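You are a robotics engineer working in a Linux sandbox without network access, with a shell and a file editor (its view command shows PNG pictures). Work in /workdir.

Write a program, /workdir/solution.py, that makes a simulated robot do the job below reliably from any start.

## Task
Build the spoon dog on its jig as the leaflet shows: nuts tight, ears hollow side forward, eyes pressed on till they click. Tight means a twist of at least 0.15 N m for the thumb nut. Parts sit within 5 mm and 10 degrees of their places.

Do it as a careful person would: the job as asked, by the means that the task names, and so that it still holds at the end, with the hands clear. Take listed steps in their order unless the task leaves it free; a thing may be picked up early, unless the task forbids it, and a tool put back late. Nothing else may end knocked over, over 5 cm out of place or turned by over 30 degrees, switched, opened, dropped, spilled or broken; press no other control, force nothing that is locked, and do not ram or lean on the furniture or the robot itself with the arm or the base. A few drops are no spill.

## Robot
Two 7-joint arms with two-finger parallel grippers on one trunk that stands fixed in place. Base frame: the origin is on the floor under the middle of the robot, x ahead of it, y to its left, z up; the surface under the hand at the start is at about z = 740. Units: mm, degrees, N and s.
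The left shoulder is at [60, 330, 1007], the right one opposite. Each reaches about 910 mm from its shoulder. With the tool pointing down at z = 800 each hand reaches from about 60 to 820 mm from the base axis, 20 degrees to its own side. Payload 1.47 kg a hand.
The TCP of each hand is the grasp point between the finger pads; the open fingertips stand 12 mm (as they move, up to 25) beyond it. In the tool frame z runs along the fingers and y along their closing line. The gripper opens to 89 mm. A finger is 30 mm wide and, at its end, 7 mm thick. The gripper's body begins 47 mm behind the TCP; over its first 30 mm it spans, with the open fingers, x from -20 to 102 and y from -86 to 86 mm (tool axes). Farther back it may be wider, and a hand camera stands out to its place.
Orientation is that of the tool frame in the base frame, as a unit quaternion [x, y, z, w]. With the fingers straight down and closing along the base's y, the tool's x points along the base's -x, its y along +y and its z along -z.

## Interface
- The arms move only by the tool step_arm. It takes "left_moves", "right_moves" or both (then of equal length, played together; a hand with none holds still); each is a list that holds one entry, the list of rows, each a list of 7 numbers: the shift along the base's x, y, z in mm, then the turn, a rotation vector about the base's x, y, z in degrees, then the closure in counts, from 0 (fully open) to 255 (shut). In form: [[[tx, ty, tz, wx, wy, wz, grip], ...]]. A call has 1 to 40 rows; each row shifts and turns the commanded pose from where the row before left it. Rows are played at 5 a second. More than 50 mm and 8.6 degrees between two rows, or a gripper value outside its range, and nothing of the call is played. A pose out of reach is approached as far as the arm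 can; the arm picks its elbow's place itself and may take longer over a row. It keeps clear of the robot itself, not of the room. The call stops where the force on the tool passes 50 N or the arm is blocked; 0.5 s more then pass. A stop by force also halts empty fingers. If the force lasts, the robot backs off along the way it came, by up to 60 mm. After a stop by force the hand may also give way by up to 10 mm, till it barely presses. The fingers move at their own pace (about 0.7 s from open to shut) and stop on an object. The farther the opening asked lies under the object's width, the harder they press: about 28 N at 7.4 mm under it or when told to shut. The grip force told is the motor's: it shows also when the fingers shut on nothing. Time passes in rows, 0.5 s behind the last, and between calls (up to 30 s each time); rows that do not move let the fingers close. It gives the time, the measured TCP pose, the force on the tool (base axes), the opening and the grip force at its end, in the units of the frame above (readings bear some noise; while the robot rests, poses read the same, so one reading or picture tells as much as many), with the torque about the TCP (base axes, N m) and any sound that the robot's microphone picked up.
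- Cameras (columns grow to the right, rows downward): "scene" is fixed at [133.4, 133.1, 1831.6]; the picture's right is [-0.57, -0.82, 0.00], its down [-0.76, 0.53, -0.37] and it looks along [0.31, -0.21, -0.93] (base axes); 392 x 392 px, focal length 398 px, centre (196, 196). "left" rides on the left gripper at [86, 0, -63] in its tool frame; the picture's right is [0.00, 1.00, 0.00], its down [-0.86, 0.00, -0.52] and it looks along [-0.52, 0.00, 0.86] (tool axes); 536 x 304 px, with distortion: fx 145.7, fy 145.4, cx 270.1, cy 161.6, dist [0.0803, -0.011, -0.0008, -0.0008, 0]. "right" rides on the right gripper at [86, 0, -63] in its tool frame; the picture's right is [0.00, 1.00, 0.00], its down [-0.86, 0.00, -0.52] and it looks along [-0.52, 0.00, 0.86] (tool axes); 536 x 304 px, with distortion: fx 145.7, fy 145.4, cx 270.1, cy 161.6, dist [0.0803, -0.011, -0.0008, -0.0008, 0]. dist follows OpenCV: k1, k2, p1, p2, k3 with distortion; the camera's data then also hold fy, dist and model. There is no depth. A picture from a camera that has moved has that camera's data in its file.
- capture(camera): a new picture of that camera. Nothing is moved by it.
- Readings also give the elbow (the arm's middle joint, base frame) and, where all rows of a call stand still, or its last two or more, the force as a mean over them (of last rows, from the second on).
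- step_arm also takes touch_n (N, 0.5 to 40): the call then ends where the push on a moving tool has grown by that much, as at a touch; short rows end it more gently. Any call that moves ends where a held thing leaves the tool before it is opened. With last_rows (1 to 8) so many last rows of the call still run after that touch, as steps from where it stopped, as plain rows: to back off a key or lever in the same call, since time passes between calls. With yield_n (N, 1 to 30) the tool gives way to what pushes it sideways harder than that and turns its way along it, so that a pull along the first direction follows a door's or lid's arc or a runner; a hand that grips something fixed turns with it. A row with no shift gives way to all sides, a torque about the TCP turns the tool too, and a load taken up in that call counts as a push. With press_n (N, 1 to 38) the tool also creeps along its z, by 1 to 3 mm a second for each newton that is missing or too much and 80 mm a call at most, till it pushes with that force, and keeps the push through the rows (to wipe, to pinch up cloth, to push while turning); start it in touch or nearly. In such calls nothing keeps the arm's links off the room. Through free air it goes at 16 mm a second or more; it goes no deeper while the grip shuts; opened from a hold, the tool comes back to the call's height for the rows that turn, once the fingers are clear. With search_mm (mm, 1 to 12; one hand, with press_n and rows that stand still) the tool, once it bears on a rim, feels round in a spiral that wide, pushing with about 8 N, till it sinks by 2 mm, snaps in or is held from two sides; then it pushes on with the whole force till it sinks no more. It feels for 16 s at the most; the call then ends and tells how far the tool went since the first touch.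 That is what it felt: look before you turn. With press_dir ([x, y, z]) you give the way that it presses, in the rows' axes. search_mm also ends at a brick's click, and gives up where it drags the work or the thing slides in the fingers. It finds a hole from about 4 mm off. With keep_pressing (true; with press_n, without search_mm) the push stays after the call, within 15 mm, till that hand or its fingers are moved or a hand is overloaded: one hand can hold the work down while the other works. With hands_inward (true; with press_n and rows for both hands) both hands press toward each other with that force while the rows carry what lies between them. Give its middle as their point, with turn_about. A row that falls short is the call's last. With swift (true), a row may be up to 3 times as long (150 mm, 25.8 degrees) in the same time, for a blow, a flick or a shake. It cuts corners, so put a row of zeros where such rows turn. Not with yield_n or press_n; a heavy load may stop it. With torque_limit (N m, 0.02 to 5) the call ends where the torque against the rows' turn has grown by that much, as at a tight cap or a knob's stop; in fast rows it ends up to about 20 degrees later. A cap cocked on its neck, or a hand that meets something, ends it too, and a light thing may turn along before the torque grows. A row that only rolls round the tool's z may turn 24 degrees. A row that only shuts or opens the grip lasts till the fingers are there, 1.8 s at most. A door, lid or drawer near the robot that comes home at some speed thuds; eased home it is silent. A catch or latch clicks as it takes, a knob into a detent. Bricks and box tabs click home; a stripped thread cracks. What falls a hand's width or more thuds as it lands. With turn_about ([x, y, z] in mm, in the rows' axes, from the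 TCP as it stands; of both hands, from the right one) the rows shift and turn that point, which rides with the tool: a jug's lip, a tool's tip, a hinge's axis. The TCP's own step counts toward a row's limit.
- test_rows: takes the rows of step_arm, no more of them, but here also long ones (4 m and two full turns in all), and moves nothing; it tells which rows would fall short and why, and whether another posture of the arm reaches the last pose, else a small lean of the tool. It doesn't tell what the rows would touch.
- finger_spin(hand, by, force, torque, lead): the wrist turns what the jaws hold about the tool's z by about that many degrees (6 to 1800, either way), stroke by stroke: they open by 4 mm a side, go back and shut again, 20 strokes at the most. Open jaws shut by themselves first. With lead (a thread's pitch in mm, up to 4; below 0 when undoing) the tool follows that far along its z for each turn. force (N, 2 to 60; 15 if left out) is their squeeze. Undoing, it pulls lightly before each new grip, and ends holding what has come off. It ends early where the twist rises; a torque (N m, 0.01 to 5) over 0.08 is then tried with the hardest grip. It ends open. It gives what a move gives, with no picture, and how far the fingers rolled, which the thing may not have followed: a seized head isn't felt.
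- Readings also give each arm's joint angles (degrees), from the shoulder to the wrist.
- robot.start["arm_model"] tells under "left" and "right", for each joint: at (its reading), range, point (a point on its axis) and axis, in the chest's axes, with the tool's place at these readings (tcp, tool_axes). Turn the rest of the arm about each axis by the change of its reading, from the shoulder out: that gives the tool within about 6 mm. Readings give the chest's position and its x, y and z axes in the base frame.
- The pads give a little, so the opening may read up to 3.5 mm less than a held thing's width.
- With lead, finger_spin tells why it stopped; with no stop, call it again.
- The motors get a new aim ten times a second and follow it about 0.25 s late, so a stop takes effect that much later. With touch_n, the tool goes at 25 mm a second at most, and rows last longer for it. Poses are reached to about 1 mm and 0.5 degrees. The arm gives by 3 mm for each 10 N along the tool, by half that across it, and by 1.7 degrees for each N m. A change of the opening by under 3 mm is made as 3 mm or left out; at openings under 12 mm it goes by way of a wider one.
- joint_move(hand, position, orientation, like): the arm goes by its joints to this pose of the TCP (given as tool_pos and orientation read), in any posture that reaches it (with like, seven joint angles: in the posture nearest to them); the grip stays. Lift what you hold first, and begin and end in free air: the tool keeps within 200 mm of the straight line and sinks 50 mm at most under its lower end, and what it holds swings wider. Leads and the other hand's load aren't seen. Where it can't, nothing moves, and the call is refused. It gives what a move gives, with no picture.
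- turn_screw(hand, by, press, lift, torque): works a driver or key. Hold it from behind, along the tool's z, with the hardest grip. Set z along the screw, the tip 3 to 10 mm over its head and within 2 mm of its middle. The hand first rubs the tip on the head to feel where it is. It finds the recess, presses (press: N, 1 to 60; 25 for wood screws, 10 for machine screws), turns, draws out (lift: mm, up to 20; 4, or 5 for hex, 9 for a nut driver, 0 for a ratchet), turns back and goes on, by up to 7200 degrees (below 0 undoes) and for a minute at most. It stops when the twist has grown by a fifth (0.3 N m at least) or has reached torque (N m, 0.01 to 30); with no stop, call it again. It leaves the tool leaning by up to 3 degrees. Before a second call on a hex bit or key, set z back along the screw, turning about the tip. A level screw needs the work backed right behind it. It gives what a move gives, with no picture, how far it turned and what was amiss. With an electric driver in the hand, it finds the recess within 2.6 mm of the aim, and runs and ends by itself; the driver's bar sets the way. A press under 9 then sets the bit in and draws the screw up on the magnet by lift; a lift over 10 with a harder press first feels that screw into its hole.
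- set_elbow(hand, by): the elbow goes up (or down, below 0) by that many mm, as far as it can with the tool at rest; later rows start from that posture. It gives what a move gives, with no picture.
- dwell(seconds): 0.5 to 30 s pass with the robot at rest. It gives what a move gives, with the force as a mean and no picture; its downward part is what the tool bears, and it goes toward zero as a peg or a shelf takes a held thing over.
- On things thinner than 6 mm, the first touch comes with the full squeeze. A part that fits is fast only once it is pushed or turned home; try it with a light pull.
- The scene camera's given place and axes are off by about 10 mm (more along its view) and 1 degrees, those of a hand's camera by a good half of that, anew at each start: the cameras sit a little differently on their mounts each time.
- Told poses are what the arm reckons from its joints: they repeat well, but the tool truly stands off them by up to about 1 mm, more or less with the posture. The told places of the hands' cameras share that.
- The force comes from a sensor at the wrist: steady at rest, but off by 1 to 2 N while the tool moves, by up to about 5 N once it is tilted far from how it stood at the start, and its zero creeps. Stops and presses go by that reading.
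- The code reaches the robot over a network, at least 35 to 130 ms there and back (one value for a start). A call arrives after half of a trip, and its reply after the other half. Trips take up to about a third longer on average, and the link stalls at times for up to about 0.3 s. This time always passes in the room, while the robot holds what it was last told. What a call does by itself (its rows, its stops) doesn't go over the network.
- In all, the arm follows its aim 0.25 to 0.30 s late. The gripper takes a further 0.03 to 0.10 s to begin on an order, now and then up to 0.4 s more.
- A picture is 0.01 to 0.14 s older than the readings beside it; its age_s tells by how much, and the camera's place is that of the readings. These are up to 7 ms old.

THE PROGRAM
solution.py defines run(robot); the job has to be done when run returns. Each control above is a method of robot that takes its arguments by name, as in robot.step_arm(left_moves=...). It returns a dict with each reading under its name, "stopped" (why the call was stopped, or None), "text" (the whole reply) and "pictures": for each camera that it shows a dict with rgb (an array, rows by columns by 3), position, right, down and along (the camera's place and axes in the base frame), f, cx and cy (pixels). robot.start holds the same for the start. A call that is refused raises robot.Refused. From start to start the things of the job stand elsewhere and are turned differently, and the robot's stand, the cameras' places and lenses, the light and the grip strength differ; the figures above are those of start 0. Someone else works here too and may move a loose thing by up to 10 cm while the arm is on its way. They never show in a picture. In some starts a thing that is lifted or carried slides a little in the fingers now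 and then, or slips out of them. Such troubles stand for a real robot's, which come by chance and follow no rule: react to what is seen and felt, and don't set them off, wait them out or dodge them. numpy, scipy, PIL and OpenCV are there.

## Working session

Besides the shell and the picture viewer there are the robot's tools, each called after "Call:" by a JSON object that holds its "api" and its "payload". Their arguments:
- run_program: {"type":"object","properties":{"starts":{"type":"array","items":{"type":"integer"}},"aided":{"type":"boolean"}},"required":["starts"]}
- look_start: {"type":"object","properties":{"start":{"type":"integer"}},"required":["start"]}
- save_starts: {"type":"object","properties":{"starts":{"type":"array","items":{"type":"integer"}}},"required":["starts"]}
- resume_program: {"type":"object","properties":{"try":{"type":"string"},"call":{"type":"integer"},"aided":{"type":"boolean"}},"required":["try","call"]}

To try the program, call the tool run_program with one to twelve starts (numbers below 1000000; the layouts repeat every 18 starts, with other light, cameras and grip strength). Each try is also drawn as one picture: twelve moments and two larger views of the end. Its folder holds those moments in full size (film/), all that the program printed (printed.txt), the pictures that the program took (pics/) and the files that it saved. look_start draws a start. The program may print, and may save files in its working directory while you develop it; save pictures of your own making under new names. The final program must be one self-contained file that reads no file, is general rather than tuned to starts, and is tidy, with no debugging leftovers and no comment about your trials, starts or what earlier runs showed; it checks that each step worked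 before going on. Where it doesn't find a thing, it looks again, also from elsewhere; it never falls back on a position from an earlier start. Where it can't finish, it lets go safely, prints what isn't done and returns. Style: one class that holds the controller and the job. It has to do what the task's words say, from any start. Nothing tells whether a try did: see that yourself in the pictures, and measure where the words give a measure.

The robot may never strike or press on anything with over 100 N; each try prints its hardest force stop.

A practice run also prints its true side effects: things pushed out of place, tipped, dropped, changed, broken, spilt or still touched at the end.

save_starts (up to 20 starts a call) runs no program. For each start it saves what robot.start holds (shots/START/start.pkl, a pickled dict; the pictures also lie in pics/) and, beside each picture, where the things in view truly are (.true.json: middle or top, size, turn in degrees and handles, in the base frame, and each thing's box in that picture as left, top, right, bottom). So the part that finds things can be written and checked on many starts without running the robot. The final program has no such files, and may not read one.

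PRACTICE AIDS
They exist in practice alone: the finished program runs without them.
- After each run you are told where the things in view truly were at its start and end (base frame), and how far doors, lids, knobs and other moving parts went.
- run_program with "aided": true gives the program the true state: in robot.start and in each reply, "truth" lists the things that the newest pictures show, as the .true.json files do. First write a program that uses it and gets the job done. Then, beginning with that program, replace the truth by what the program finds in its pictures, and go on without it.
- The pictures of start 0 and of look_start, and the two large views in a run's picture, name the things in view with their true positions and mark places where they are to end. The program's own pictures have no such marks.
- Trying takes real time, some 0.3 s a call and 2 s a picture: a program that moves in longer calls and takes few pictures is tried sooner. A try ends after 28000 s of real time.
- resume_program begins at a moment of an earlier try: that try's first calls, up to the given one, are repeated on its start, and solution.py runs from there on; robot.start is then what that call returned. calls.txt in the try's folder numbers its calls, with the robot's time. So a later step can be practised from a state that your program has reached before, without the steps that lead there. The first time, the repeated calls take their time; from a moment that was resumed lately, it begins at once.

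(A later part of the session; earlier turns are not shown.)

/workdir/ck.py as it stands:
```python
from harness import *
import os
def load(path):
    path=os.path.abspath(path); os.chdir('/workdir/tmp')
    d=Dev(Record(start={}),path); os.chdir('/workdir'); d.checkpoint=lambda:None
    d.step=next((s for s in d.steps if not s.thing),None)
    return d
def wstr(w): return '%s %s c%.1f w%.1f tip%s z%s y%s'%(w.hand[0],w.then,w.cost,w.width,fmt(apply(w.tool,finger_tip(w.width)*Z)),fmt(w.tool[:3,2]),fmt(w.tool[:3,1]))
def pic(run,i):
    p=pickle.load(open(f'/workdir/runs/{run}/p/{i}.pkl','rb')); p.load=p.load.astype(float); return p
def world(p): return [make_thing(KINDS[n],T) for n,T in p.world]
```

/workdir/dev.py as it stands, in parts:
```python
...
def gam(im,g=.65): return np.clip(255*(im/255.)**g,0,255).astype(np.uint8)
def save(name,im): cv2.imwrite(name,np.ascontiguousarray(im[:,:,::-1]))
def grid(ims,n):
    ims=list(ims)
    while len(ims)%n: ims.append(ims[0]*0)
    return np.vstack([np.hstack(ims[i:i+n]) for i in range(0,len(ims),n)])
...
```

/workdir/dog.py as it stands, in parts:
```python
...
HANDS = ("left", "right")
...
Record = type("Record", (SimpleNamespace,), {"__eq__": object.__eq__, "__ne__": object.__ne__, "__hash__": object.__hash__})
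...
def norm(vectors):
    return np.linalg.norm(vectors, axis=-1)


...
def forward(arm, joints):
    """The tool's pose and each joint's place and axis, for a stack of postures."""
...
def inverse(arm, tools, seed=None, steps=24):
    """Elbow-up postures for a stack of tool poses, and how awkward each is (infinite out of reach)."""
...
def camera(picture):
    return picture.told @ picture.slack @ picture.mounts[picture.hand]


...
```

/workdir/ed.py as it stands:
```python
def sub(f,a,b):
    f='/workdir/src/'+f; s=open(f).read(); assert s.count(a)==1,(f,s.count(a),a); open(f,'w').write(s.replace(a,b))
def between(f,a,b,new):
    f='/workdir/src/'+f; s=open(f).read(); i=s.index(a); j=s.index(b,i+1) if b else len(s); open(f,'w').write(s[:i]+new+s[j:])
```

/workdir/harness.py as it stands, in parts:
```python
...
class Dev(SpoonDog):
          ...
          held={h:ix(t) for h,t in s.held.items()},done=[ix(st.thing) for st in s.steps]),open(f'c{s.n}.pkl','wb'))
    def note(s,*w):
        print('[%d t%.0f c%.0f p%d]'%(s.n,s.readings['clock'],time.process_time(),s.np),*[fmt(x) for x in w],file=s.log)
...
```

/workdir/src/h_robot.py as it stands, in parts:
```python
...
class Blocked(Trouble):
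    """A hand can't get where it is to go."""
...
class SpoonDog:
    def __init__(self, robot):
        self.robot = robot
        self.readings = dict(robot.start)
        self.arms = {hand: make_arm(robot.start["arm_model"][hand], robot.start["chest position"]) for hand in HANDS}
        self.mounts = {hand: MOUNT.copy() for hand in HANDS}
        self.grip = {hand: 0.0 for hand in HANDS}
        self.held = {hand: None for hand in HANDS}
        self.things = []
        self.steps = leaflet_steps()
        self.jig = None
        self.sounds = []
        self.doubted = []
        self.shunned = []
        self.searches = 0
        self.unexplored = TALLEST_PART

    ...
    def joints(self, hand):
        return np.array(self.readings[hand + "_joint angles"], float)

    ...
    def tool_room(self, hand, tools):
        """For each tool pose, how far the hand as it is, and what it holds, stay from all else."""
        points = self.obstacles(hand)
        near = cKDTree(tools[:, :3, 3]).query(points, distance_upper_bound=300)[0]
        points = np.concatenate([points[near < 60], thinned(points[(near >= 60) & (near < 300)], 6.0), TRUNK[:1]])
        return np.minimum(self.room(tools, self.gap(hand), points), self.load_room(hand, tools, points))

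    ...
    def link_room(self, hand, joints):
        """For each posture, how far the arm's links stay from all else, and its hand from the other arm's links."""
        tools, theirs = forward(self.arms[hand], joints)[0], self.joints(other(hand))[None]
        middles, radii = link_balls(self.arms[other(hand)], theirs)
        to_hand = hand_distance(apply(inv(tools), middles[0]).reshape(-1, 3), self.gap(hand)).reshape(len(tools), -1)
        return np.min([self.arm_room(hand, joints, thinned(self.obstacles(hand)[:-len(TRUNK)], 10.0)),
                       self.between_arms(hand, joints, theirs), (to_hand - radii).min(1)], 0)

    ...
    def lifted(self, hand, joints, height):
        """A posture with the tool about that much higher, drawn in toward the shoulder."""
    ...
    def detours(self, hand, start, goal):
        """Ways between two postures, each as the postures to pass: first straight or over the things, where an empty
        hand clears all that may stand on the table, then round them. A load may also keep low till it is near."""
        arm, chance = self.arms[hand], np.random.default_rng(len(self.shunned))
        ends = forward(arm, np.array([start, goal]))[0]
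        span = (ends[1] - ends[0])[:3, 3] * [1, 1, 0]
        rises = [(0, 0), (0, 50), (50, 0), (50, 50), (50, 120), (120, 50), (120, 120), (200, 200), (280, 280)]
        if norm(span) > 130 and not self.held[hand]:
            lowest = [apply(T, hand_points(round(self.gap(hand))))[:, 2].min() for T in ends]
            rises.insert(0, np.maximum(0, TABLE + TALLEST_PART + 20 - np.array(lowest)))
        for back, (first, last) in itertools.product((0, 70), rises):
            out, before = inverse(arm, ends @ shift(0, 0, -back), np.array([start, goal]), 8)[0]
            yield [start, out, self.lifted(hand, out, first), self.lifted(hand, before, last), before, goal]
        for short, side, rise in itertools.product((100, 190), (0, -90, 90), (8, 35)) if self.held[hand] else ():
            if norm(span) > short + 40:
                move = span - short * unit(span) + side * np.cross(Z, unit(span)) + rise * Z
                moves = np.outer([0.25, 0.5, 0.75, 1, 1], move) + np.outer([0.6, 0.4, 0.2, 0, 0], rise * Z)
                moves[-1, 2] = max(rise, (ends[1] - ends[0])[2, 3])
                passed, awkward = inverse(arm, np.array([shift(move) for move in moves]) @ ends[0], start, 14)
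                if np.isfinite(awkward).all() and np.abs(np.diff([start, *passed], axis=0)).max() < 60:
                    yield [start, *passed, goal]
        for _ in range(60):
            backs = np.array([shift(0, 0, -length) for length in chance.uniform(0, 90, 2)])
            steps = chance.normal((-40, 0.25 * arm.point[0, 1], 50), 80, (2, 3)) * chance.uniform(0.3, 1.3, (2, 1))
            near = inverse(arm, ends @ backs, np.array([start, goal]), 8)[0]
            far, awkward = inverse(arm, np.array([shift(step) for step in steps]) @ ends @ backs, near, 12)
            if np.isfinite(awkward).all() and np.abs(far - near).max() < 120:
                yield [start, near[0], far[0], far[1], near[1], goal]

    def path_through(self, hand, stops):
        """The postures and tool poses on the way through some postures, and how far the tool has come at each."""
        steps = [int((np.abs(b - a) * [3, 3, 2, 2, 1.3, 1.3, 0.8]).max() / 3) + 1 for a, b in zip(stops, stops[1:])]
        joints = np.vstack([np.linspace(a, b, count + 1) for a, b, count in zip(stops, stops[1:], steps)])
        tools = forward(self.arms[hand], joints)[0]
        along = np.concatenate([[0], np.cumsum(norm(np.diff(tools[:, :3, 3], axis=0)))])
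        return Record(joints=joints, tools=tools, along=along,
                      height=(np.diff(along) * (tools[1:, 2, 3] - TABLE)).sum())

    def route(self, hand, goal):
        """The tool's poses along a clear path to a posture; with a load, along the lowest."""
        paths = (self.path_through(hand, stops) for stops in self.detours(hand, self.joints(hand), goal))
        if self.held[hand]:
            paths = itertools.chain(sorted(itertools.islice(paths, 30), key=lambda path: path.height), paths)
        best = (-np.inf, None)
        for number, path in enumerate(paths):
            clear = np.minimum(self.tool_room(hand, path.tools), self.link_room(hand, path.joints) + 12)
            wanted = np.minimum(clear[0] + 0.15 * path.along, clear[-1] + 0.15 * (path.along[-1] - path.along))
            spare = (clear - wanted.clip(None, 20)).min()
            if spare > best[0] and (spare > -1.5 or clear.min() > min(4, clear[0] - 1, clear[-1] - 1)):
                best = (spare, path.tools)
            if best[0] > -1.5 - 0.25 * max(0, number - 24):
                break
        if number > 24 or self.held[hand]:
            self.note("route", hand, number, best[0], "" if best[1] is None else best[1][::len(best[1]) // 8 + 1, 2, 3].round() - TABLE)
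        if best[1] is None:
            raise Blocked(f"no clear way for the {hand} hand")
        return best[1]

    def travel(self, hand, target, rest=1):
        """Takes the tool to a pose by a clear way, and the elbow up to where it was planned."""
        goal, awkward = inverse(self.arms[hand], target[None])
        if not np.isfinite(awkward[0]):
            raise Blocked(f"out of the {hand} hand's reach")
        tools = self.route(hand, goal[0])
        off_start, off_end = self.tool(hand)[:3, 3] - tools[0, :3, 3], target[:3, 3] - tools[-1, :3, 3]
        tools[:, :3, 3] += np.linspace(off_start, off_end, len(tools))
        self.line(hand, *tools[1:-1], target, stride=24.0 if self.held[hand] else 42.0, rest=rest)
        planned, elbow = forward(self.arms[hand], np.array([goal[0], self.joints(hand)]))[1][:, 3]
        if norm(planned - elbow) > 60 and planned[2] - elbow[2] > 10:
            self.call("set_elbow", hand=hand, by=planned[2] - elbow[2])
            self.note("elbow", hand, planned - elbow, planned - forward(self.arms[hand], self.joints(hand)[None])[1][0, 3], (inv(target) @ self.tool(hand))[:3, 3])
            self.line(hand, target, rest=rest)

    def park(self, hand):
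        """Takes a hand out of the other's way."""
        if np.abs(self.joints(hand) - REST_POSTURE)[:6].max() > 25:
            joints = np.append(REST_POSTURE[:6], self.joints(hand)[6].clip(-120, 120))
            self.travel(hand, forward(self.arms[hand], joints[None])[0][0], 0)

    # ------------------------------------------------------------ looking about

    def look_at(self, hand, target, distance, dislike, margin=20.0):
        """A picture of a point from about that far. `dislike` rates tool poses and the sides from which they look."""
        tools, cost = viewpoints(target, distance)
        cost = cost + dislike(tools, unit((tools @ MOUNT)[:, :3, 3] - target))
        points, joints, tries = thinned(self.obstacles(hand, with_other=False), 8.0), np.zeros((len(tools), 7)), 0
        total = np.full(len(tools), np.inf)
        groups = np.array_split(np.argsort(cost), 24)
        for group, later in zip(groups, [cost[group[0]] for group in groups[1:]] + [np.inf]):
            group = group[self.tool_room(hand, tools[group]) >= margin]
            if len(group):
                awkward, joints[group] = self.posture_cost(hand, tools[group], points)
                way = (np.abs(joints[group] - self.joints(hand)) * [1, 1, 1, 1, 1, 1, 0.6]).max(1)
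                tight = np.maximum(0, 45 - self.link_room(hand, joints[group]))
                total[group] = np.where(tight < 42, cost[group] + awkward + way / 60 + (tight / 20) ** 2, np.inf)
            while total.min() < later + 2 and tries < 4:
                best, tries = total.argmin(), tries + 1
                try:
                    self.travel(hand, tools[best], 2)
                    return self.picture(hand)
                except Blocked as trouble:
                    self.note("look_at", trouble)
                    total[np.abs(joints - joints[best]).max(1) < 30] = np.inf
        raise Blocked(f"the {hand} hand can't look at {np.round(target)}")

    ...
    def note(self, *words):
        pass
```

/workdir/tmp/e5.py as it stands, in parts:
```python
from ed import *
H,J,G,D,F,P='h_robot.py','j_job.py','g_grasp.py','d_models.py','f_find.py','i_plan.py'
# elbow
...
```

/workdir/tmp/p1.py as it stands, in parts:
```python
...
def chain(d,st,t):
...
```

```bash
cd /workdir && export OPENBLAS_NUM_THREADS=1 OMP_NUM_THREADS=1; cat > tmp/e7.py <<'EOF'
from ed import *
H='h_robot.py'
sub(H,'''        self.things = []
        self.steps''','''        self.trail = {hand: [] for hand in HANDS}
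        self.things = []
        self.steps''')
sub(H,'''        hand clears all that may stand on the table, then round them. A load may also keep low till it is near."""''',
'''        hand clears all that may stand on the table, then back the way it came, then round the things. A load may
        also keep low till it is near."""''')
sub(H,'''        for _ in range(60):
            backs''','''        back = []
        for stops in self.trail[hand][::-1]:
            back += stops[::-1]
            for rise in (0, 150):
                yield [start, *back, self.lifted(hand, back[-1], rise), self.lifted(hand, goal, rise), goal]
        for _ in range(60):
            backs''')
sub(H,'''        return Record(joints=joints, tools=tools, along=along,''','''        return Record(stops=stops, joints=joints, tools=tools, along=along,''')
between(H,'''    def route(self, hand, goal):''','''        off_start, off_end''','''    def route(self, hand, goal, slack):
        """A clear path to a posture; with a load, the lowest. It may be tighter than wished by `slack` mm."""
        paths = (self.path_through(hand, stops) for stops in self.detours(hand, self.joints(hand), goal))
        if self.held[hand]:
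            paths = itertools.chain(sorted(itertools.islice(paths, 30), key=lambda path: path.height), paths)
        best, most = None, -slack
        for number, path in enumerate(paths):
            clear = np.minimum(self.tool_room(hand, path.tools), self.link_room(hand, path.joints) + 12)
            wanted = np.minimum(clear[0] + 0.15 * path.along, clear[-1] + 0.15 * (path.along[-1] - path.along))
            spare = (clear - wanted.clip(None, 20)).min()
            if spare > most and (spare > -1.5 or clear.min() > min(4, clear[0] - 1, clear[-1] - 1)):
                best, most = path, spare
            if best and most > -1.5 - 0.25 * max(0, number - 24):
                break
        self.note("route", hand, number, most if best else "none")
        if not best:
            raise Blocked(f"no clear way for the {hand} hand")
        return best

    def travel(self, hand, target, rest=1, slack=np.inf):
        """Takes the tool to a pose by a clear way, and the elbow up to where it was planned."""
        goal, awkward = inverse(self.arms[hand], target[None])
        if not np.isfinite(awkward[0]):
            raise Blocked(f"out of the {hand} hand's reach")
        path = self.route(hand, goal[0], slack)
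        tools, self.trail[hand] = path.tools, self.trail[hand][-2:] + [path.stops]
''')
sub(H,'''            self.travel(hand, forward(self.arms[hand], joints[None])[0][0], 0)
''','''            self.travel(hand, forward(self.arms[hand], joints[None])[0][0], 0)
        self.trail[hand] = []
''')
sub(H,'''later + 2 and tries < 4:''','''later + 2 and tries < 6:''')
sub(H,'''self.travel(hand, tools[best], 2)''','''self.travel(hand, tools[best], 2, 8.0 if tries < 5 else np.inf)''')
EOF
./py tmp/e7.py; sed -i 's/    def note(s,\*w):/    def note(s,*w):\n        if w[0]=="route" and w[2]<=24 and w[3]!="none": return/' harness.py; ./rs;  (timeout 570 python3 mock.py 1 > tmp/m0.txt 2>&1 & timeout 570 python3 mock.py 5 > tmp/m4.txt 2>&1; wait); for f in tmp/m0.txt tmp/m4.txt; do grep -c placed $f; grep "COLL\|unreach" $f | head -3; tail -n 2 $f; done; grep -h "TROUBLE\|route\|lift [1-9]\|look_at" tmp/mock/1/log.txt tmp/mock/5/log.txt | head -40
```

```text
17
MOCK t1294 placed right ear
The spoon dog is built.
17
MOCK t1431 placed right ear
The spoon dog is built.
[74 t119 c34 p29] route left 26 -0.94
[164 t299 c53 p55] route right 31 -3.24
[205 t381 c64 p69] route left 40 1.50
[235 t449 c74 p78] route left 70 2.98
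[237 t456 c75 p79] route left 29 -1.31
[268 t517 c100 p88] route left 57 none
[268 t517 c100 p88] look_at no clear way for the left hand
[268 t517 c101 p88] route left 29 none
[268 t517 c101 p88] look_at no clear way for the left hand
[268 t517 c102 p88] route left 37 -4.68
[270 t525 c103 p89] route left 29 none
[270 t525 c103 p89] look_at no clear way for the left hand
[272 t528 c105 p90] route left 37 -4.68
[335 t656 c124 p109] route left 59 none
[335 t656 c124 p109] look_at no clear way for the left hand
[368 t709 c131 p118] route left 70 -4.01
[372 t718 c132 p120] route left 35 -4.01
[439 t853 c146 p138] route right 46 1.40
[95 t163 c46 p39] route right 38 2.01
[310 t607 c107 p103] route left 30 -1.29
[542 t1059 c156 p170] lift 5 1.27 6.46
```

Call:
{"api": "run_program", "payload": {"starts": [20,21,24,25,26,29,31,33], "aided": true}}

```text
start 20: the program ran to its end; ended at 2083 s after 816 calls; force stops 0; side effects: none; picture: runs/028_start20/film.png
truly, at the start (base frame, mm): spoon spine middle [663.0, 330.0, 762.0], turned -13.0 degrees; spoon tongue middle [512.0, 399.0, 768.0], turned -90.0 degrees; spoon skull middle [417.0, 388.0, 779.0], turned -90.0 degrees; right hind leg middle [628.0, -138.0, 791.0], turned 80.0 degrees; left hind leg middle [746.0, -189.0, 795.0], turned 174.0 degrees; right front leg middle [785.0, -284.0, 791.0], turned -174.0 degrees; left front leg middle [567.0, -288.0, 795.0], turned 90.0 degrees; spoon ear middle [450.0, -125.0, 780.0], turned -90.0 degrees; spoon ear middle [450.0, -175.0, 780.0], turned -90.0 degrees; spoon tail middle [450.0, -236.0, 793.0], turned -90.0 degrees; spacer ring middle [450.0, -280.0, 759.0], turned -90.0 degrees; spacer ring middle [450.0, -325.0, 759.0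], turned -90.0 degrees; thumb nut middle [579.0, 53.0, 761.0], turned -44.0 degrees; thumb nut middle [333.0, -278.0, 749.0], turned -72.0 degrees; thumb nut middle [438.0, 37.0, 749.0], turned 175.0 degrees; bead eye middle [413.0, -359.0, 746.0], turned -53.0 degrees
truly, at the end (base frame, mm): spoon spine middle [569.0, 105.0, 869.0], turned -89.0 degrees; spoon tongue middle [569.0, 211.0, 884.0], turned -90.0 degrees; spoon skull middle [569.0, 195.0, 895.0], turned -90.0 degrees; right hind leg middle [592.0, 22.0, 803.0], turned -89.0 degrees; left hind leg middle [548.0, 20.0, 807.0], turned -87.0 degrees; right front leg middle [594.0, 133.0, 803.0], turned -96.0 degrees; left front leg middle [546.0, 134.0, 807.0], turned -87.0 degrees; spoon ear middle [553.0, 179.0, 922.0], turned -89.0 degrees; spoon ear middle [585.0, 180.0, 922.0], turned -89.0 degrees; spoon tail middle [571.0, -33.0, 886.0], turned -89.0 degrees; spacer ring middle [570.0, 3.0, 865.0], turned 59.0 degrees; spacer ring middle [569.0, 103.0, 865.0], turned -75.0 degrees; thumb nut middle [571.0, 3.0, 877.0], turned 16.0 degrees; thumb nut middle [569.0, 103.0, 877.0], turned 84.0 degrees; thumb nut middle [569.0, 157.0, 907.0], turned 127.0 degrees; bead eye middle [560.0, 205.0, 904.0], turned 164.0 degrees
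The spoon dog is built.

start 21: the program ran to its end; ended at 992 s after 417 calls; force stops 0; side effects: sd eye0 is still touched; picture: runs/028_start21/film.png
truly, at the start (base frame, mm): spoon spine middle [576.0, 85.0, 791.0], turned 150.0 degrees; spoon tongue middle [573.0, 370.0, 768.0], turned -91.0 degrees; spoon skull middle [478.0, 360.0, 779.0], turned -91.0 degrees; right hind leg middle [641.0, -92.0, 791.0], turned -144.0 degrees; left hind leg middle [819.0, -302.0, 795.0], turned -69.0 degrees; right front leg middle [714.0, -229.0, 791.0], turned 1.0 degrees; left front leg middle [605.0, -304.0, 795.0], turned 111.0 degrees; spoon ear middle [500.0, -125.0, 780.0], turned -90.0 degrees; spoon ear middle [500.0, -175.0, 780.0], turned -90.0 degrees; spoon tail middle [500.0, -236.0, 793.0], turned -90.0 degrees; spacer ring middle [500.0, -280.0, 759.0], turned -90.0 degrees; spacer ring middle [500.0, -325.0, 759.0], turned -90.0 degrees; thumb nut middle [451.0, -218.0, 759.0], turned -3.0 degrees; thumb nut middle [490.0, -53.0, 749.0], turned 90.0 degrees; thumb nut middle [617.0, -187.0, 749.0], turned 114.0 degrees; bead eye middle [451.0, -23.0, 746.0], turned -142.0 degrees
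truly, at the end (base frame, mm): spoon spine middle [361.0, 129.0, 743.0], turned -32.0 degrees; spoon tongue middle [573.0, 370.0, 768.0], turned -91.0 degrees; spoon skull middle [478.0, 360.0, 779.0], turned -91.0 degrees; left hind leg middle [819.0, -302.0, 795.0], turned -69.0 degrees; left front leg middle [605.0, -304.0, 795.0], turned 111.0 degrees; spoon ear middle [500.0, -125.0, 780.0], turned -90.0 degrees; spoon ear middle [500.0, -175.0, 780.0], turned -90.0 degrees; spoon tail middle [500.0, -236.0, 793.0], turned -90.0 degrees; spacer ring middle [500.0, -280.0, 759.0], turned -90.0 degrees; spacer ring middle [500.0, -325.0, 759.0], turned -90.0 degrees; thumb nut middle [451.0, -218.0, 759.0], turned -3.0 degrees; thumb nut middle [490.0, -53.0, 749.0], turned 90.0 degrees; bead eye middle [561.0, -121.0, 746.0], turned 145.0 degrees; spoon board middle [574.0, 386.0, 768.0], turned -91.0 degrees; fittings board middle [470.0, -220.0, 750.0], turned -90.0 degrees
Stopped: the spine can't be mounted: no spine is to be seen.
Not done: spine, right front leg, right hind leg, left front leg, left hind leg, shoulder spacer, hip spacer, shoulder nut, hip nut, tail, tongue, skull, neck nut, left eye, right eye, left ear, right ear.

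start 24: the program ran to its end; ended at 2228 s after 877 calls; force stops 0; side effects: none; picture: runs/028_start24/film.png
truly, at the start (base frame, mm): spoon spine middle [589.0, 203.0, 791.0], turned 39.0 degrees; spoon tongue middle [571.0, 383.0, 768.0], turned -94.0 degrees; spoon skull middle [475.0, 377.0, 779.0], turned -94.0 degrees; right hind leg middle [598.0, -198.0, 791.0], turned -76.0 degrees; left hind leg middle [845.0, -240.0, 795.0], turned -55.0 degrees; right front leg middle [692.0, -208.0, 791.0], turned -94.0 degrees; left front leg middle [642.0, -79.0, 795.0], turned 28.0 degrees; spoon ear middle [510.0, -131.0, 780.0], turned -92.0 degrees; spoon ear middle [508.0, -181.0, 780.0], turned -92.0 degrees; spoon tail middle [506.0, -243.0, 793.0], turned -92.0 degrees; spacer ring middle [504.0, -286.0, 759.0], turned -92.0 degrees; spacer ring middle [503.0, -331.0, 759.0], turned -92.0 degrees; thumb nut middle [426.0, -50.0, 749.0], turned -151.0 degrees; thumb nut middle [523.0, -88.0, 751.0], turned 89.0 degrees; thumb nut middle [380.0, -127.0, 749.0], turned -107.0 degrees; fittings board middle [476.0, -225.0, 750.0], turned -92.0 degrees
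truly, at the end (base frame, mm): spoon spine middle [619.0, 105.0, 869.0], turned -89.0 degrees; spoon tongue middle [621.0, 212.0, 884.0], turned -92.0 degrees; spoon skull middle [619.0, 195.0, 895.0], turned -90.0 degrees; right hind leg middle [641.0, 22.0, 803.0], turned -87.0 degrees; left hind leg middle [599.0, 21.0, 807.0], turned -90.0 degrees; right front leg middle [641.0, 136.0, 803.0], turned -89.0 degrees; left front leg middle [598.0, 135.0, 807.0], turned -90.0 degrees; spoon ear middle [604.0, 180.0, 922.0], turned -88.0 degrees; spoon ear middle [634.0, 180.0, 922.0], turned -90.0 degrees; spoon tail middle [621.0, -33.0, 886.0], turned -89.0 degrees; spacer ring middle [620.0, 103.0, 865.0], turned -163.0 degrees; spacer ring middle [620.0, 3.0, 865.0], turned 53.0 degrees; thumb nut middle [619.0, 103.0, 877.0], turned 89.0 degrees; thumb nut middle [619.0, 157.0, 907.0], turned -62.0 degrees; thumb nut middle [621.0, 3.0, 877.0], turned -178.0 degrees; bead eye middle [628.0, 205.0, 904.0], turned 167.0 degrees
The spoon dog is built.

start 25: the program ran to its end; ended at 2693 s after 1066 calls; force stops 0; side effects: none; picture: runs/028_start25/film.png
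truly, at the start (base frame, mm): spoon spine middle [453.0, 170.0, 791.0], turned 176.0 degrees; spoon tongue middle [436.0, 499.0, 768.0], turned -90.0 degrees; spoon skull middle [341.0, 487.0, 779.0], turned -90.0 degrees; right hind leg middle [487.0, -71.0, 791.0], turned -91.0 degrees; left hind leg middle [747.0, -115.0, 795.0], turned -48.0 degrees; right front leg middle [586.0, -93.0, 791.0], turned -97.0 degrees; left front leg middle [498.0, -212.0, 795.0], turned -85.0 degrees; spoon ear middle [400.0, -25.0, 780.0], turned -90.0 degrees; spoon ear middle [400.0, -75.0, 780.0], turned -90.0 degrees; spoon tail middle [400.0, -136.0, 793.0], turned -90.0 degrees; spacer ring middle [400.0, -180.0, 759.0], turned -90.0 degrees; spacer ring middle [400.0, -225.0, 759.0], turned -90.0 degrees; thumb nut middle [701.0, -204.0, 749.0], turned 89.0 degrees; thumb nut middle [362.0, 106.0, 749.0], turned 84.0 degrees; thumb nut middle [375.0, 53.0, 749.0], turned 129.0 degrees; bead eye middle [520.0, 78.0, 758.0], turned -136.0 degrees
truly, at the end (base frame, mm): spoon spine middle [519.0, 204.0, 869.0], turned -89.0 degrees; spoon tongue middle [518.0, 311.0, 884.0], turned -89.0 degrees; spoon skull middle [518.0, 295.0, 895.0], turned -89.0 degrees; right hind leg middle [542.0, 121.0, 803.0], turned -90.0 degrees; left hind leg middle [498.0, 120.0, 807.0], turned -88.0 degrees; right front leg middle [540.0, 235.0, 803.0], turned -88.0 degrees; left front leg middle [497.0, 234.0, 807.0], turned -88.0 degrees; spoon ear middle [503.0, 280.0, 922.0], turned -86.0 degrees; spoon ear middle [533.0, 280.0, 922.0], turned -89.0 degrees; spoon tail middle [522.0, 67.0, 886.0], turned -89.0 degrees; spacer ring middle [521.0, 103.0, 865.0], turned -177.0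 degrees; spacer ring middle [519.0, 203.0, 865.0], turned -104.0 degrees; thumb nut middle [519.0, 257.0, 907.0], turned -85.0 degrees; thumb nut middle [519.0, 203.0, 877.0], turned 60.0 degrees; thumb nut middle [520.0, 103.0, 877.0], turned -121.0 degrees; bead eye middle [509.0, 305.0, 904.0], turned 129.0 degrees
The spoon dog is built.

start 26: the program ran to its end; ended at 2272 s after 937 calls; force stops 0; side effects: none; picture: runs/028_start26/film.png
truly, at the start (base frame, mm): spoon spine middle [447.0, 225.0, 758.0], turned 57.0 degrees; spoon tongue middle [516.0, 441.0, 768.0], turned -86.0 degrees; spoon skull middle [422.0, 422.0, 779.0], turned -86.0 degrees; right hind leg middle [558.0, -126.0, 791.0], turned -78.0 degrees; left hind leg middle [703.0, -263.0, 795.0], turned -39.0 degrees; right front leg middle [692.0, -140.0, 791.0], turned 52.0 degrees; left front leg middle [568.0, -267.0, 795.0], turned -94.0 degrees; spoon ear middle [434.0, -26.0, 780.0], turned -92.0 degrees; spoon ear middle [432.0, -76.0, 780.0], turned -92.0 degrees; spoon tail middle [430.0, -137.0, 793.0], turned -92.0 degrees; spacer ring middle [429.0, -181.0, 759.0], turned -92.0 degrees; spacer ring middle [427.0, -226.0, 759.0], turned -92.0 degrees; thumb nut middle [522.0, 9.0, 761.0], turned -69.0 degrees; thumb nut middle [547.0, 63.0, 761.0], turned -7.0 degrees; thumb nut middle [360.0, -40.0, 759.0], turned -93.0 degrees; bead eye middle [497.0, -164.0, 746.0], turned -91.0 degrees
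truly, at the end (base frame, mm): spoon spine middle [570.0, 155.0, 869.0], turned -90.0 degrees; spoon tongue middle [572.0, 262.0, 884.0], turned -92.0 degrees; spoon skull middle [570.0, 245.0, 895.0], turned -90.0 degrees; right hind leg middle [591.0, 72.0, 803.0], turned -89.0 degrees; left hind leg middle [547.0, 71.0, 807.0], turned -89.0 degrees; right front leg middle [593.0, 184.0, 803.0], turned -92.0 degrees; left front leg middle [548.0, 185.0, 807.0], turned -89.0 degrees; spoon ear middle [555.0, 229.0, 922.0], turned -89.0 degrees; spoon ear middle [585.0, 230.0, 922.0], turned -91.0 degrees; spoon tail middle [571.0, 17.0, 886.0], turned -90.0 degrees; spacer ring middle [570.0, 54.0, 865.0], turned 6.0 degrees; spacer ring middle [569.0, 153.0, 865.0], turned -103.0 degrees; thumb nut middle [570.0, 53.0, 877.0], turned 136.0 degrees; thumb nut middle [570.0, 207.0, 907.0], turned -158.0 degrees; thumb nut middle [570.0, 153.0, 877.0], turned 67.0 degrees; bead eye middle [562.0, 255.0, 904.0], turned -1.0 degrees
The spoon dog is built.

start 29: the program ran to its end; ended at 1532 s after 703 calls; force stops 0; side effects: none; picture: runs/028_start29/film.png
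truly, at the start (base frame, mm): spoon spine middle [490.0, 339.0, 789.0], turned 107.0 degrees; spoon tongue middle [393.0, 384.0, 768.0], turned -92.0 degrees; spoon skull middle [297.0, 376.0, 779.0], turned -92.0 degrees; right hind leg middle [493.0, -212.0, 791.0], turned -102.0 degrees; left hind leg middle [649.0, -235.0, 795.0], turned 155.0 degrees; right front leg middle [298.0, 135.0, 791.0], turned -32.0 degrees; left front leg middle [628.0, -352.0, 795.0], turned 9.0 degrees; spoon ear middle [352.0, -142.0, 780.0], turned -88.0 degrees; spoon ear middle [354.0, -192.0, 780.0], turned -88.0 degrees; spoon tail middle [357.0, -253.0, 793.0], turned -88.0 degrees; spacer ring middle [358.0, -297.0, 759.0], turned -88.0 degrees; spacer ring middle [360.0, -342.0, 759.0], turned -88.0 degrees; thumb nut middle [282.0, 33.0, 749.0], turned 109.0 degrees; thumb nut middle [498.0, -61.0, 751.0], turned -131.0 degrees; thumb nut middle [228.0, -217.0, 749.0], turned 122.0 degrees; bead eye middle [269.0, -84.0, 746.0], turned -2.0 degrees
truly, at the end (base frame, mm): spoon spine middle [477.0, -60.0, 760.0], turned 179.0 degrees; spoon tongue middle [393.0, 384.0, 768.0], turned -92.0 degrees; spoon skull middle [297.0, 376.0, 779.0], turned -92.0 degrees; right hind leg middle [400.0, 6.0, 767.0], turned 171.0 degrees; left hind leg middle [327.0, 65.0, 761.0], turned -120.0 degrees; right front leg middle [474.0, 16.0, 758.0], turned -141.0 degrees; left front leg middle [507.0, 1.0, 765.0], turned -159.0 degrees; spoon ear middle [352.0, -142.0, 780.0], turned -88.0 degrees; spoon ear middle [354.0, -192.0, 780.0], turned -88.0 degrees; spoon tail middle [357.0, -253.0, 793.0], turned -88.0 degrees; spacer ring middle [438.0, -80.0, 743.0], turned 76.0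 degrees; spacer ring middle [475.0, -62.0, 758.0], turned 31.0 degrees; thumb nut middle [475.0, -73.0, 754.0], turned 39.0 degrees; thumb nut middle [500.0, -63.0, 751.0], turned -116.0 degrees; thumb nut middle [344.0, -1.0, 749.0], turned -179.0 degrees; bead eye middle [269.0, -84.0, 746.0], turned -2.0 degrees
Stopped: the shoulder nut can't be mounted: the nut isn't where it was.
Not done: shoulder nut, hip nut, tail, tongue, skull, neck nut, left eye, right eye, left ear, right ear.

start 31: the program ran to its end; ended at 2119 s after 861 calls; force stops 0; side effects: none; picture: runs/028_start31/film.png
truly, at the start (base frame, mm): spoon spine middle [342.0, 27.0, 756.0], turned -75.0 degrees; spoon tongue middle [410.0, 281.0, 768.0], turned -90.0 degrees; spoon skull middle [315.0, 269.0, 779.0], turned -90.0 degrees; right hind leg middle [460.0, -299.0, 791.0], turned -91.0 degrees; left hind leg middle [722.0, -326.0, 795.0], turned -4.0 degrees; right front leg middle [627.0, -264.0, 791.0], turned -90.0 degrees; left front leg middle [465.0, -419.0, 795.0], turned -84.0 degrees; spoon ear middle [347.0, -245.0, 780.0], turned -89.0 degrees; spoon ear middle [348.0, -295.0, 780.0], turned -89.0 degrees; spoon tail middle [348.0, -356.0, 793.0], turned -89.0 degrees; spacer ring middle [349.0, -400.0, 759.0], turned -89.0 degrees; spacer ring middle [349.0, -445.0, 759.0], turned -89.0 degrees; thumb nut middle [250.0, -53.0, 749.0], turned 35.0 degrees; thumb nut middle [517.0, -113.0, 761.0], turned 8.0 degrees; thumb nut middle [388.0, -177.0, 749.0], turned 4.0 degrees; bead eye middle [404.0, -455.0, 746.0], turned -139.0 degrees
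truly, at the end (base frame, mm): spoon spine middle [470.0, 5.0, 869.0], turned -89.0 degrees; spoon tongue middle [470.0, 111.0, 884.0], turned -91.0 degrees; spoon skull middle [470.0, 94.0, 895.0], turned -91.0 degrees; right hind leg middle [491.0, -78.0, 803.0], turned -86.0 degrees; left hind leg middle [449.0, -79.0, 807.0], turned -91.0 degrees; right front leg middle [491.0, 35.0, 803.0], turned -90.0 degrees; left front leg middle [449.0, 35.0, 807.0], turned -91.0 degrees; spoon ear middle [485.0, 78.0, 922.0], turned -91.0 degrees; spoon ear middle [454.0, 80.0, 922.0], turned -92.0 degrees; spoon tail middle [472.0, -133.0, 886.0], turned -89.0 degrees; spacer ring middle [470.0, -97.0, 865.0], turned -59.0 degrees; spacer ring middle [470.0, 3.0, 865.0], turned -105.0 degrees; thumb nut middle [471.0, -97.0, 877.0], turned -12.0 degrees; thumb nut middle [469.0, 57.0, 907.0], turned 51.0 degrees; thumb nut middle [470.0, 3.0, 877.0], turned 149.0 degrees; bead eye middle [461.0, 105.0, 904.0], turned 72.0 degrees
The spoon dog is built.

start 33: the program ran to its end; ended at 2266 s after 919 calls; force stops 0; side effects: none; picture: runs/028_start33/film.png
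truly, at the start (base frame, mm): spoon spine middle [501.0, 108.0, 766.0], turned 113.0 degrees; spoon tongue middle [517.0, 322.0, 768.0], turned -89.0 degrees; spoon skull middle [423.0, 309.0, 779.0], turned -89.0 degrees; right hind leg middle [637.0, -127.0, 791.0], turned 64.0 degrees; left hind leg middle [831.0, -339.0, 795.0], turned -171.0 degrees; right front leg middle [605.0, -245.0, 791.0], turned -156.0 degrees; left front leg middle [641.0, -366.0, 795.0], turned 177.0 degrees; spoon ear middle [462.0, -186.0, 780.0], turned -92.0 degrees; spoon ear middle [460.0, -236.0, 780.0], turned -92.0 degrees; spoon tail middle [457.0, -297.0, 793.0], turned -92.0 degrees; spacer ring middle [455.0, -341.0, 759.0], turned -92.0 degrees; spacer ring middle [454.0, -386.0, 759.0], turned -92.0 degrees; thumb nut middle [736.0, -261.0, 749.0], turned 140.0 degrees; thumb nut middle [401.0, -84.0, 749.0], turned -29.0 degrees; thumb nut middle [354.0, -46.0, 749.0], turned 88.0 degrees; bead eye middle [522.0, -148.0, 746.0], turned -116.0 degrees
truly, at the end (base frame, mm): spoon spine middle [570.0, 54.0, 869.0], turned -90.0 degrees; spoon tongue middle [570.0, 161.0, 884.0], turned -90.0 degrees; spoon skull middle [570.0, 144.0, 895.0], turned -91.0 degrees; right hind leg middle [593.0, -31.0, 803.0], turned -94.0 degrees; left hind leg middle [547.0, -31.0, 807.0], turned -86.0 degrees; right front leg middle [592.0, 84.0, 803.0], turned -90.0 degrees; left front leg middle [548.0, 84.0, 807.0], turned -89.0 degrees; spoon ear middle [555.0, 130.0, 922.0], turned -89.0 degrees; spoon ear middle [586.0, 128.0, 922.0], turned -91.0 degrees; spoon tail middle [570.0, -84.0, 886.0], turned -90.0 degrees; spacer ring middle [570.0, -48.0, 865.0], turned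 -11.0 degrees; spacer ring middle [570.0, 53.0, 865.0], turned -60.0 degrees; thumb nut middle [570.0, 53.0, 877.0], turned 149.0 degrees; thumb nut middle [570.0, -47.0, 877.0], turned 9.0 degrees; thumb nut middle [570.0, 107.0, 907.0], turned -141.0 degrees; bead eye middle [562.0, 155.0, 904.0], turned -177.0 degrees
The spoon dog is built.
```

```bash
cd /workdir; sort -k2 -n tmp/mem.log | tail -1; grep -h END runs/028_*/log.txt | tr '\n' ' '; echo; for s in 20 21 24 25 26 29 31 33; do echo "== $s"; grep -h "TROUBLE\|thud\|Traceback" runs/028_start$s/log.txt | sed 's/ t[0-9]* c[0-9]*//' | cut -c1-110; done
```

```text
10:34:44 1552 17 2.53
[816 t2083 c152 p219] END 392 MB [417 t992 c302 p166] END 403 MB [877 t2228 c199 p250] END 390 MB [1066 t2693 c286 p310] END 402 MB [937 t2272 c184 p268] END 396 MB [703 t1532 c238 p218] END 392 MB [861 t2119 c239 p258] END 392 MB [919 t2266 c202 p271] END 394 MB 
== 20
[411 p116] TROUBLE the shoulder nut's thread hasn't caught
== 21
[89 p30] TROUBLE the spine has slid in the fingers
[90 p30] heard thud
[91 p30] TROUBLE the spine slipped out of the fingers
[252 p98] TROUBLE no spine is to be seen
[336 p132] TROUBLE no spine is to be seen
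[416 p166] TROUBLE no spine is to be seen
== 24
[271 p79] heard thud
[272 p79] TROUBLE the spacer slipped out of the fingers
[336 p99] TROUBLE the spacer slipped out of the fingers
[462 p137] TROUBLE the hip nut's thread hasn't caught
== 25
[120 p47] TROUBLE the fingers didn't close on the spine
[181 p66] TROUBLE the fingers didn't close on the spine
[624 p186] TROUBLE the skull slipped out of the fingers
[651 p196] TROUBLE the skull slipped out of the fingers
[735 p222] TROUBLE the nut slipped out of the fingers
[791 p241] heard thud
[792 p241] TROUBLE the nut slipped out of the fingers
== 26
[714 p200] TROUBLE the ear slipped out of the fingers
[815 p229] heard thud
[816 p229] TROUBLE the ear slipped out of the fingers
[847 p239] TROUBLE the fingers didn't close on the ear
== 29
[125 p39] TROUBLE the right front leg slipped out of the fingers
[290 p85] TROUBLE the left hind leg slipped out of the fingers
[434 p130] TROUBLE the shoulder nut's thread hasn't caught
[440 p133] TROUBLE the spine isn't as it should be
[442 p133] TROUBLE the nut slipped out of the fingers
[480 p146] TROUBLE the spine isn't as it should be
[487 p149] TROUBLE the spine isn't as it should be
[514 p155] TROUBLE the fingers didn't close on the nut
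[548 p168] TROUBLE the spine isn't as it should be
[554 p171] TROUBLE the spine isn't as it should be
[594 p180] TROUBLE the right hand didn't get where it was sent: it fell short
[595 p180] TROUBLE the right hand didn't get where it was sent: it fell short
[606 p183] TROUBLE the right hand didn't get where it was sent: it fell short
[607 p183] TROUBLE the right hand didn't get where it was sent: it fell short
[612 p183] TROUBLE the nut was put down
[644 p196] TROUBLE the spine isn't as it should be
[650 p199] TROUBLE the spine isn't as it should be
[668 p205] TROUBLE the nut isn't where it was
[700 p218] TROUBLE the nut isn't where it was
== 31
[193 p69] TROUBLE the spine has come off
[596 p185] TROUBLE no clear way for the right hand
== 33
[98 p34] TROUBLE there is no way to bring the spine to its place
[102 p34] TROUBLE the spine was put down
[230 p70] heard thud, thud
[231 p70] TROUBLE the right hind leg slipped out of the fingers
```

```bash
cd /workdir && grep -h -B2 "  thread" runs/028_*/log.txt | grep "in after\|thread" | sed 's/^\[[^]]*\] *//' | paste - - | cut -c1-120; ./cl 028_start29 428 436 right; ./cl 028_start29 428 436 left | cut -c1-250 | head -12; W=170 ./lg 028_start29 405 32
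```

```text
in after 1 shoulder nut [0.3 0.2 7.0]	thread False 4.80 [-0.2 0.8 -0.7]
in after 1 shoulder nut [-0.3 0.2 5.5]	thread True 0.90 [-0.5 0.8 -2.3]
in after 1 hip nut [0.4 -0.3 5.5]	thread True 0.00 [1.0 1.4 0.7]
in after 1 neck nut [0.4 -0.1 6.6]	thread True 0.00 [4.4 -0.9 0.8]
in after 1 shoulder nut [0.2 -0.0 5.3]	thread True 0.40 [0.5 -0.4 -0.1]
in after 1 hip nut [-0.9 -0.1 6.0]	thread False 5.80 [0.0 -0.5 0.4]
in after 1 hip nut [-0.2 -0.4 5.4]	thread True 0.60 [0.5 -1.3 -0.1]
in after 1 neck nut [0.5 0.5 6.6]	thread True 0.00 [0.0 -0.8 -0.2]
in after 1 shoulder nut [-0.1 0.0 5.2]	thread True 0.00 [1.3 1.3 0.1]
in after 1 hip nut [0.3 0.0 5.2]	thread True 0.80 [0.0 0.1 -1.7]
in after 1 neck nut [-0.3 0.3 7.0]	thread True -0.10 [0.7 0.7 -1.3]
in after 1 shoulder nut [-0.2 -0.1 5.4]	thread True 1.00 [-0.1 0.2 -2.3]
in after 1 hip nut [-0.9 1.1 3.3]	thread True 0.20 [2.2 2.4 -1.3]
in after 1 neck nut [-0.7 -0.0 7.9]	thread True 0.00 [-0.2 0.7 -0.9]
in after 1 shoulder nut [-0.5 0.0 5.4]	thread False 4.20 [0.6 0.0 -4.4]
in after 1 shoulder nut [-0.9 -0.0 5.1]	thread True 0.10 [-1.2 1.5 -1.4]
in after 1 hip nut [-0.6 0.1 5.8]	thread True 1.00 [-0.6 -0.4 -1.0]
in after 1 neck nut [0.1 0.4 6.8]	thread True 0.00 [-0.6 0.2 -1.1]
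in after 1 shoulder nut [-0.3 0.0 5.1]	thread True 0.10 [0.6 -0.2 -1.5]
in after 2 hip nut [-1.3 0.7 5.3]	thread True 0.70 [-0.6 -1.3 -0.6]
in after 1 neck nut [0.1 0.1 6.9]	thread True 0.00 [1.1 0.1 -0.7]
428 step_arm {} " tool_pos: [353.8, -465.6, 1087.1] ft_force: [0.4, 0.3, -0.4] finger_gap: 59.6
429 step_arm {'touch_n': 3.0} " tool_pos: [353.8, -465.6, 1087.1] ft_force: [0.3, 0.3, -0.5] finger_gap: 59.6 stopped in row 8 (left hand): the force on the tool changed by as much as was asked; the commanded pose now lies on the row's line, as far along as the tool got"

430 step_arm {} " tool_pos: [353.8, -465.6, 1087.1] ft_force: [0.3, 0.4, -0.6] finger_gap: 59.6
431 step_arm {'touch_n': 3.0} " tool_pos: [353.7, -465.6, 1087.1] ft_force: [0.3, 0.3, -0.5] finger_gap: 59.6 stopped in row 9 (left hand): the force on the tool changed by as much as was asked; the commanded pose now lies on the row's line, as far along as the tool got"

432 step_arm {} " tool_pos: [353.8, -465.6, 1087.1] ft_force: [0.3, 0.2, -0.4] finger_gap: 59.6
433 step_arm {'touch_n': 3.0} " tool_pos: [353.8, -465.6, 1087.1] ft_force: [0.4, 0.0, -0.4] finger_gap: 59.6
434 step_arm {} " tool_pos: [353.8, -465.6, 1087.1] ft_force: [0.3, 0.1, -0.2] finger_gap: 59.6
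435 step_arm {} " tool_pos: [353.9, -465.6, 1087.1] ft_force: [0.3, 0.2, -0.2] finger_gap: 59.6
428 step_arm {} " tool_pos: [470.0, 108.4, 909.6] ft_force: [0.0, 0.5, -1.2] finger_gap: 24.1
429 step_arm {'touch_n': 3.0} " tool_pos: [470.3, 108.1, 905.8] ft_force: [0.1, 0.8, -0.7] finger_gap: 24.1 stopped in row 8 (left hand): the force on the tool changed by as much as was asked; the commanded pose now lies on the row's line, as far alo

430 step_arm {} " tool_pos: [470.0, 103.2, 909.8] ft_force: [0.3, 0.4, -1.3] finger_gap: 24.1
431 step_arm {'touch_n': 3.0} " tool_pos: [469.8, 103.2, 902.7] ft_force: [-0.2, 0.5, -0.4] finger_gap: 24.1 stopped in row 9 (left hand): the force on the tool changed by as much as was asked; the commanded pose now lies on the row's line, as far al

432 step_arm {} " tool_pos: [469.9, 103.1, 902.5] ft_force: [0.5, 1.6, -2.4] finger_gap: 23.5
433 step_arm {'touch_n': 3.0} " tool_pos: [469.7, 103.2, 906.7] ft_force: [0.6, 0.0, -4.4] finger_gap: 23.5
434 step_arm {} " tool_pos: [469.6, 103.1, 920.7] ft_force: [0.6, 0.5, -4.3] finger_gap: 23.5
435 step_arm {} " tool_pos: [506.9, 159.8, 950.8] ft_force: [0.5, 0.3, -4.3] finger_gap: 23.5
[409 p125] locate nut 0.68 was 0.70 [0.5 -0.5 -1.2 0.0 0.0 -0.4]
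[411 p125] at grasp nut [0.1 0.7 0.8] False
[412 p125] closed 24.10 for 23.00 (0.30 0.40 -0.60)
[412 p125] lift 0 6.79 6.79
[419 p128] align spine 0.61 908 [0.3 0.4 -0.8 -0.0 -0.0 -0.3]
[420 p128] route right 44 -4.15
[422 p129] watch [-8.2 -2.5 5.3] 137.81 own [-3.5 -6.2 7.0]
[422 p129] route right 34 -3.88
[425 p130] watch [6.7 -5.1 5.3] 180.43 own [-3.5 -6.2 7.0]
[426 p130]   agree 0.55 434 [-0.5 -0.5 -0.7]
[426 p130]   agree 0.55 336 [-0.1 0.2 -1.1]
[426 p130] in hand nut (0.66 0.67) 2 0.66 334 [-0.3 0.1 -0.5] [0.9 -1.3 0.3]
[426 p130]    truth [0.0 0.9 -1.1] tilt 1.59 1
[429 p130]   peck [0.0 5.0] [0.0 4.9 8.5]
[431 p130]   peck [0.0 0.0] [-0.5 0.0 5.4]
[431 p130]   in after 1 shoulder nut [-0.5 0.0 5.4]
[433 p130]   thread False 4.20 [0.6 0.0 -4.4]
[434 p130] TROUBLE the shoulder nut's thread hasn't caught
[440 p133] align spine 0.16 1194 [-3.9 1.7 1.9 0.0 0.0 0.4]
[440 p133] TROUBLE the spine isn't as it should be
[440 p133] way nut left set down 3.31 width 23.00 tip [0.1 0.7 5.1] z [0.0 0.0 -1.0] leans (2)
[441 p133] stopped step_arm stopped in row 7 (left hand): the held thing left the tool; the commanded pose is now the measured one
[442 p133] TROUBLE the nut slipped out of the fingers
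[448 p135] elbow left [29.7 -111 16.9] [21.1 -61.7 5.1] [1.8 1.3 -0.0]
[454 p137] board fittings board 0.93 0.53 0.61
[454 p137] found ((nut 0.46 [474 -73.0 754]))
[460 p140] closely nut 0.46 0.41 [474 -72.4 754] up [0.4 0.8 -0.4] moved 1.10
[460 p140]    truth [-0.3 0.6 -0.2] tilt 113.90 112
[460 p140] way nut left mount 3.31 width 23.00 tip [0.0 -0.0 6.3] z [0.0 -0.0 -1.0] leans (0 0)
[468 p143] locate nut 0.67 was 0.63 [-0.1 0.1 -0.5 -0.2 -0.0 0.2]
[470 p143] at grasp nut [-0.4 -0.0 0.3] False
[471 p143] closed 23.20 for 23.00 (0.30 0.30 -0.40)
```

```bash
cd /workdir && W=190 X="agree\|elbow\|board" ./lg 028_start21 0 40; ls runs/028_start21/film | head -20
```

```text
[43 p14] calibration left 0.56 [0.6 0.4 0.5 0.7 0.2 -0.3] [620 104 752] -89.97
[43 p14] calibration right 0.52 [3.1 2.3 7.3 -0.1 -0.1 0.1] [620 103 750] -90.01
[73 p26] found ((nut 0.63 [450 -218 759]) (left hind leg 0.61 [819 -303 795]) (nut 0.60 [490 -53.0 749]) (spine 0.59 [576 86.0 791]) (right hind leg 0.55 [640 -92.0 791]) (nut 0.54 [616 -186
[73 p26] found ((eye 0.68 [560 -120 747]) (eye 0.65 [451 -23.0 747]))
[73 p26] ===== spine
[73 p26] way spine left mount 1.54 width 10.80 tip [72.0 0.0 -4.8] z [0.0 0.0 -1.0] leans (7 0)
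[81 p29] locate spine 0.59 was 0.59 [0.1 0.1 0.0 0.1 0.1 0.0]
[83 p29] at grasp spine [-0.1 -0.2 -0.4] False
[84 p29] closed 12.90 for 10.80 (-0.10 0.20 0.50)
[84 p29] lift 0 8.00 8.00
[85 p29] --- mount
[89 p30] TROUBLE the spine has slid in the fingers
[90 p30] heard thud
[90 p30] stopped step_arm stopped in row 26 (left hand): the held thing left the tool; the commanded pose is now the measured one
[91 p30] TROUBLE the spine slipped out of the fingers
[102 p34] absent eye 0.05 0.65
[102 p34] found ()
[102 p34] found ()
[129 p46] found ()
[129 p46] found ()
[155 p55] found ()
[155 p55] found ()
[173 p64] found ()
[173 p64] found ()
[182 p68] found ()
[182 p68] found ()
[207 p80] found ()
[207 p80] found ()
[231 p89] found ()
[231 p89] found ()
[252 p98] found ()
[252 p98] found ()
[252 p98] TROUBLE no spine is to be seen
[261 p102] found ()
[261 p102] found ()
[288 p114] found ()
[288 p114] found ()
[314 p123] found ()
[314 p123] found ()
[336 p132] found ()
00_0s.png
01_25s.png
02_52s.png
03_96s.png
04_147s.png
05_195s.png
06_258s.png
07_337s.png
08_444s.png
09_657s.png
10_817s.png
11_992s.png
```

```bash
cd /workdir && ./cl 028_start21 84 91 left | cut -c1-200; cat > tmp/v5.py <<'EOF'
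from ck import *
from dev import gam,save,grid
run='028_start21'
ims=[gam(pic(run,i).rgb) for i in (29,30)]
best=sorted(range(31,68),key=lambda i:norm(camera(pic(run,i))[:3,3]-[361,129,743]))[:2]
print(best)
ims+=[gam(pic(run,i).rgb) for i in best]
f=cv2.imread(f'runs/{run}/film/11_992s.png')[:,:,::-1]; print(f.shape)
f=cv2.resize(f,(1072,int(1072*f.shape[0]/f.shape[1])))
save('tmp/a.png',np.vstack([grid(ims,2),f]))
EOF
./py tmp/v5.py
```

```text
84 step_arm {} " tool_pos: [514.6, 121.9, 773.4] ft_force: [-0.1, 0.2, 0.5] finger_gap: 12.9
85 step_arm {} " tool_pos: [513.8, 121.9, 791.2] ft_force: [-0.2, 0.2, -0.9] finger_gap: 12.9
86 step_arm {} " tool_pos: [665.4, -18.2, 913.9] ft_force: [-0.2, 0.1, -0.8] finger_gap: 12.9
88 step_arm {} " tool_pos: [576.9, -16.1, 914.5] ft_force: [1.7, 2.5, -0.4] finger_gap: 3.3
89 step_arm {} " tool_pos: [576.9, -16.1, 914.4] ft_force: [1.7, 2.5, -0.6] finger_gap: 3.3
90 step_arm {} " tool_pos: [497.4, 139.0, 920.8] ft_force: [-0.2, 0.6, 0.1] finger_gap: 0.0 heard: thud stopped in row 26 (left hand): the held thing left the tool; the commanded pose is now the measu

91 step_arm {} " tool_pos: [497.4, 139.0, 920.9] ft_force: [0.0, 0.5, 0.5] finger_gap: 0.0
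[47, 46]
(400, 640, 3)
```

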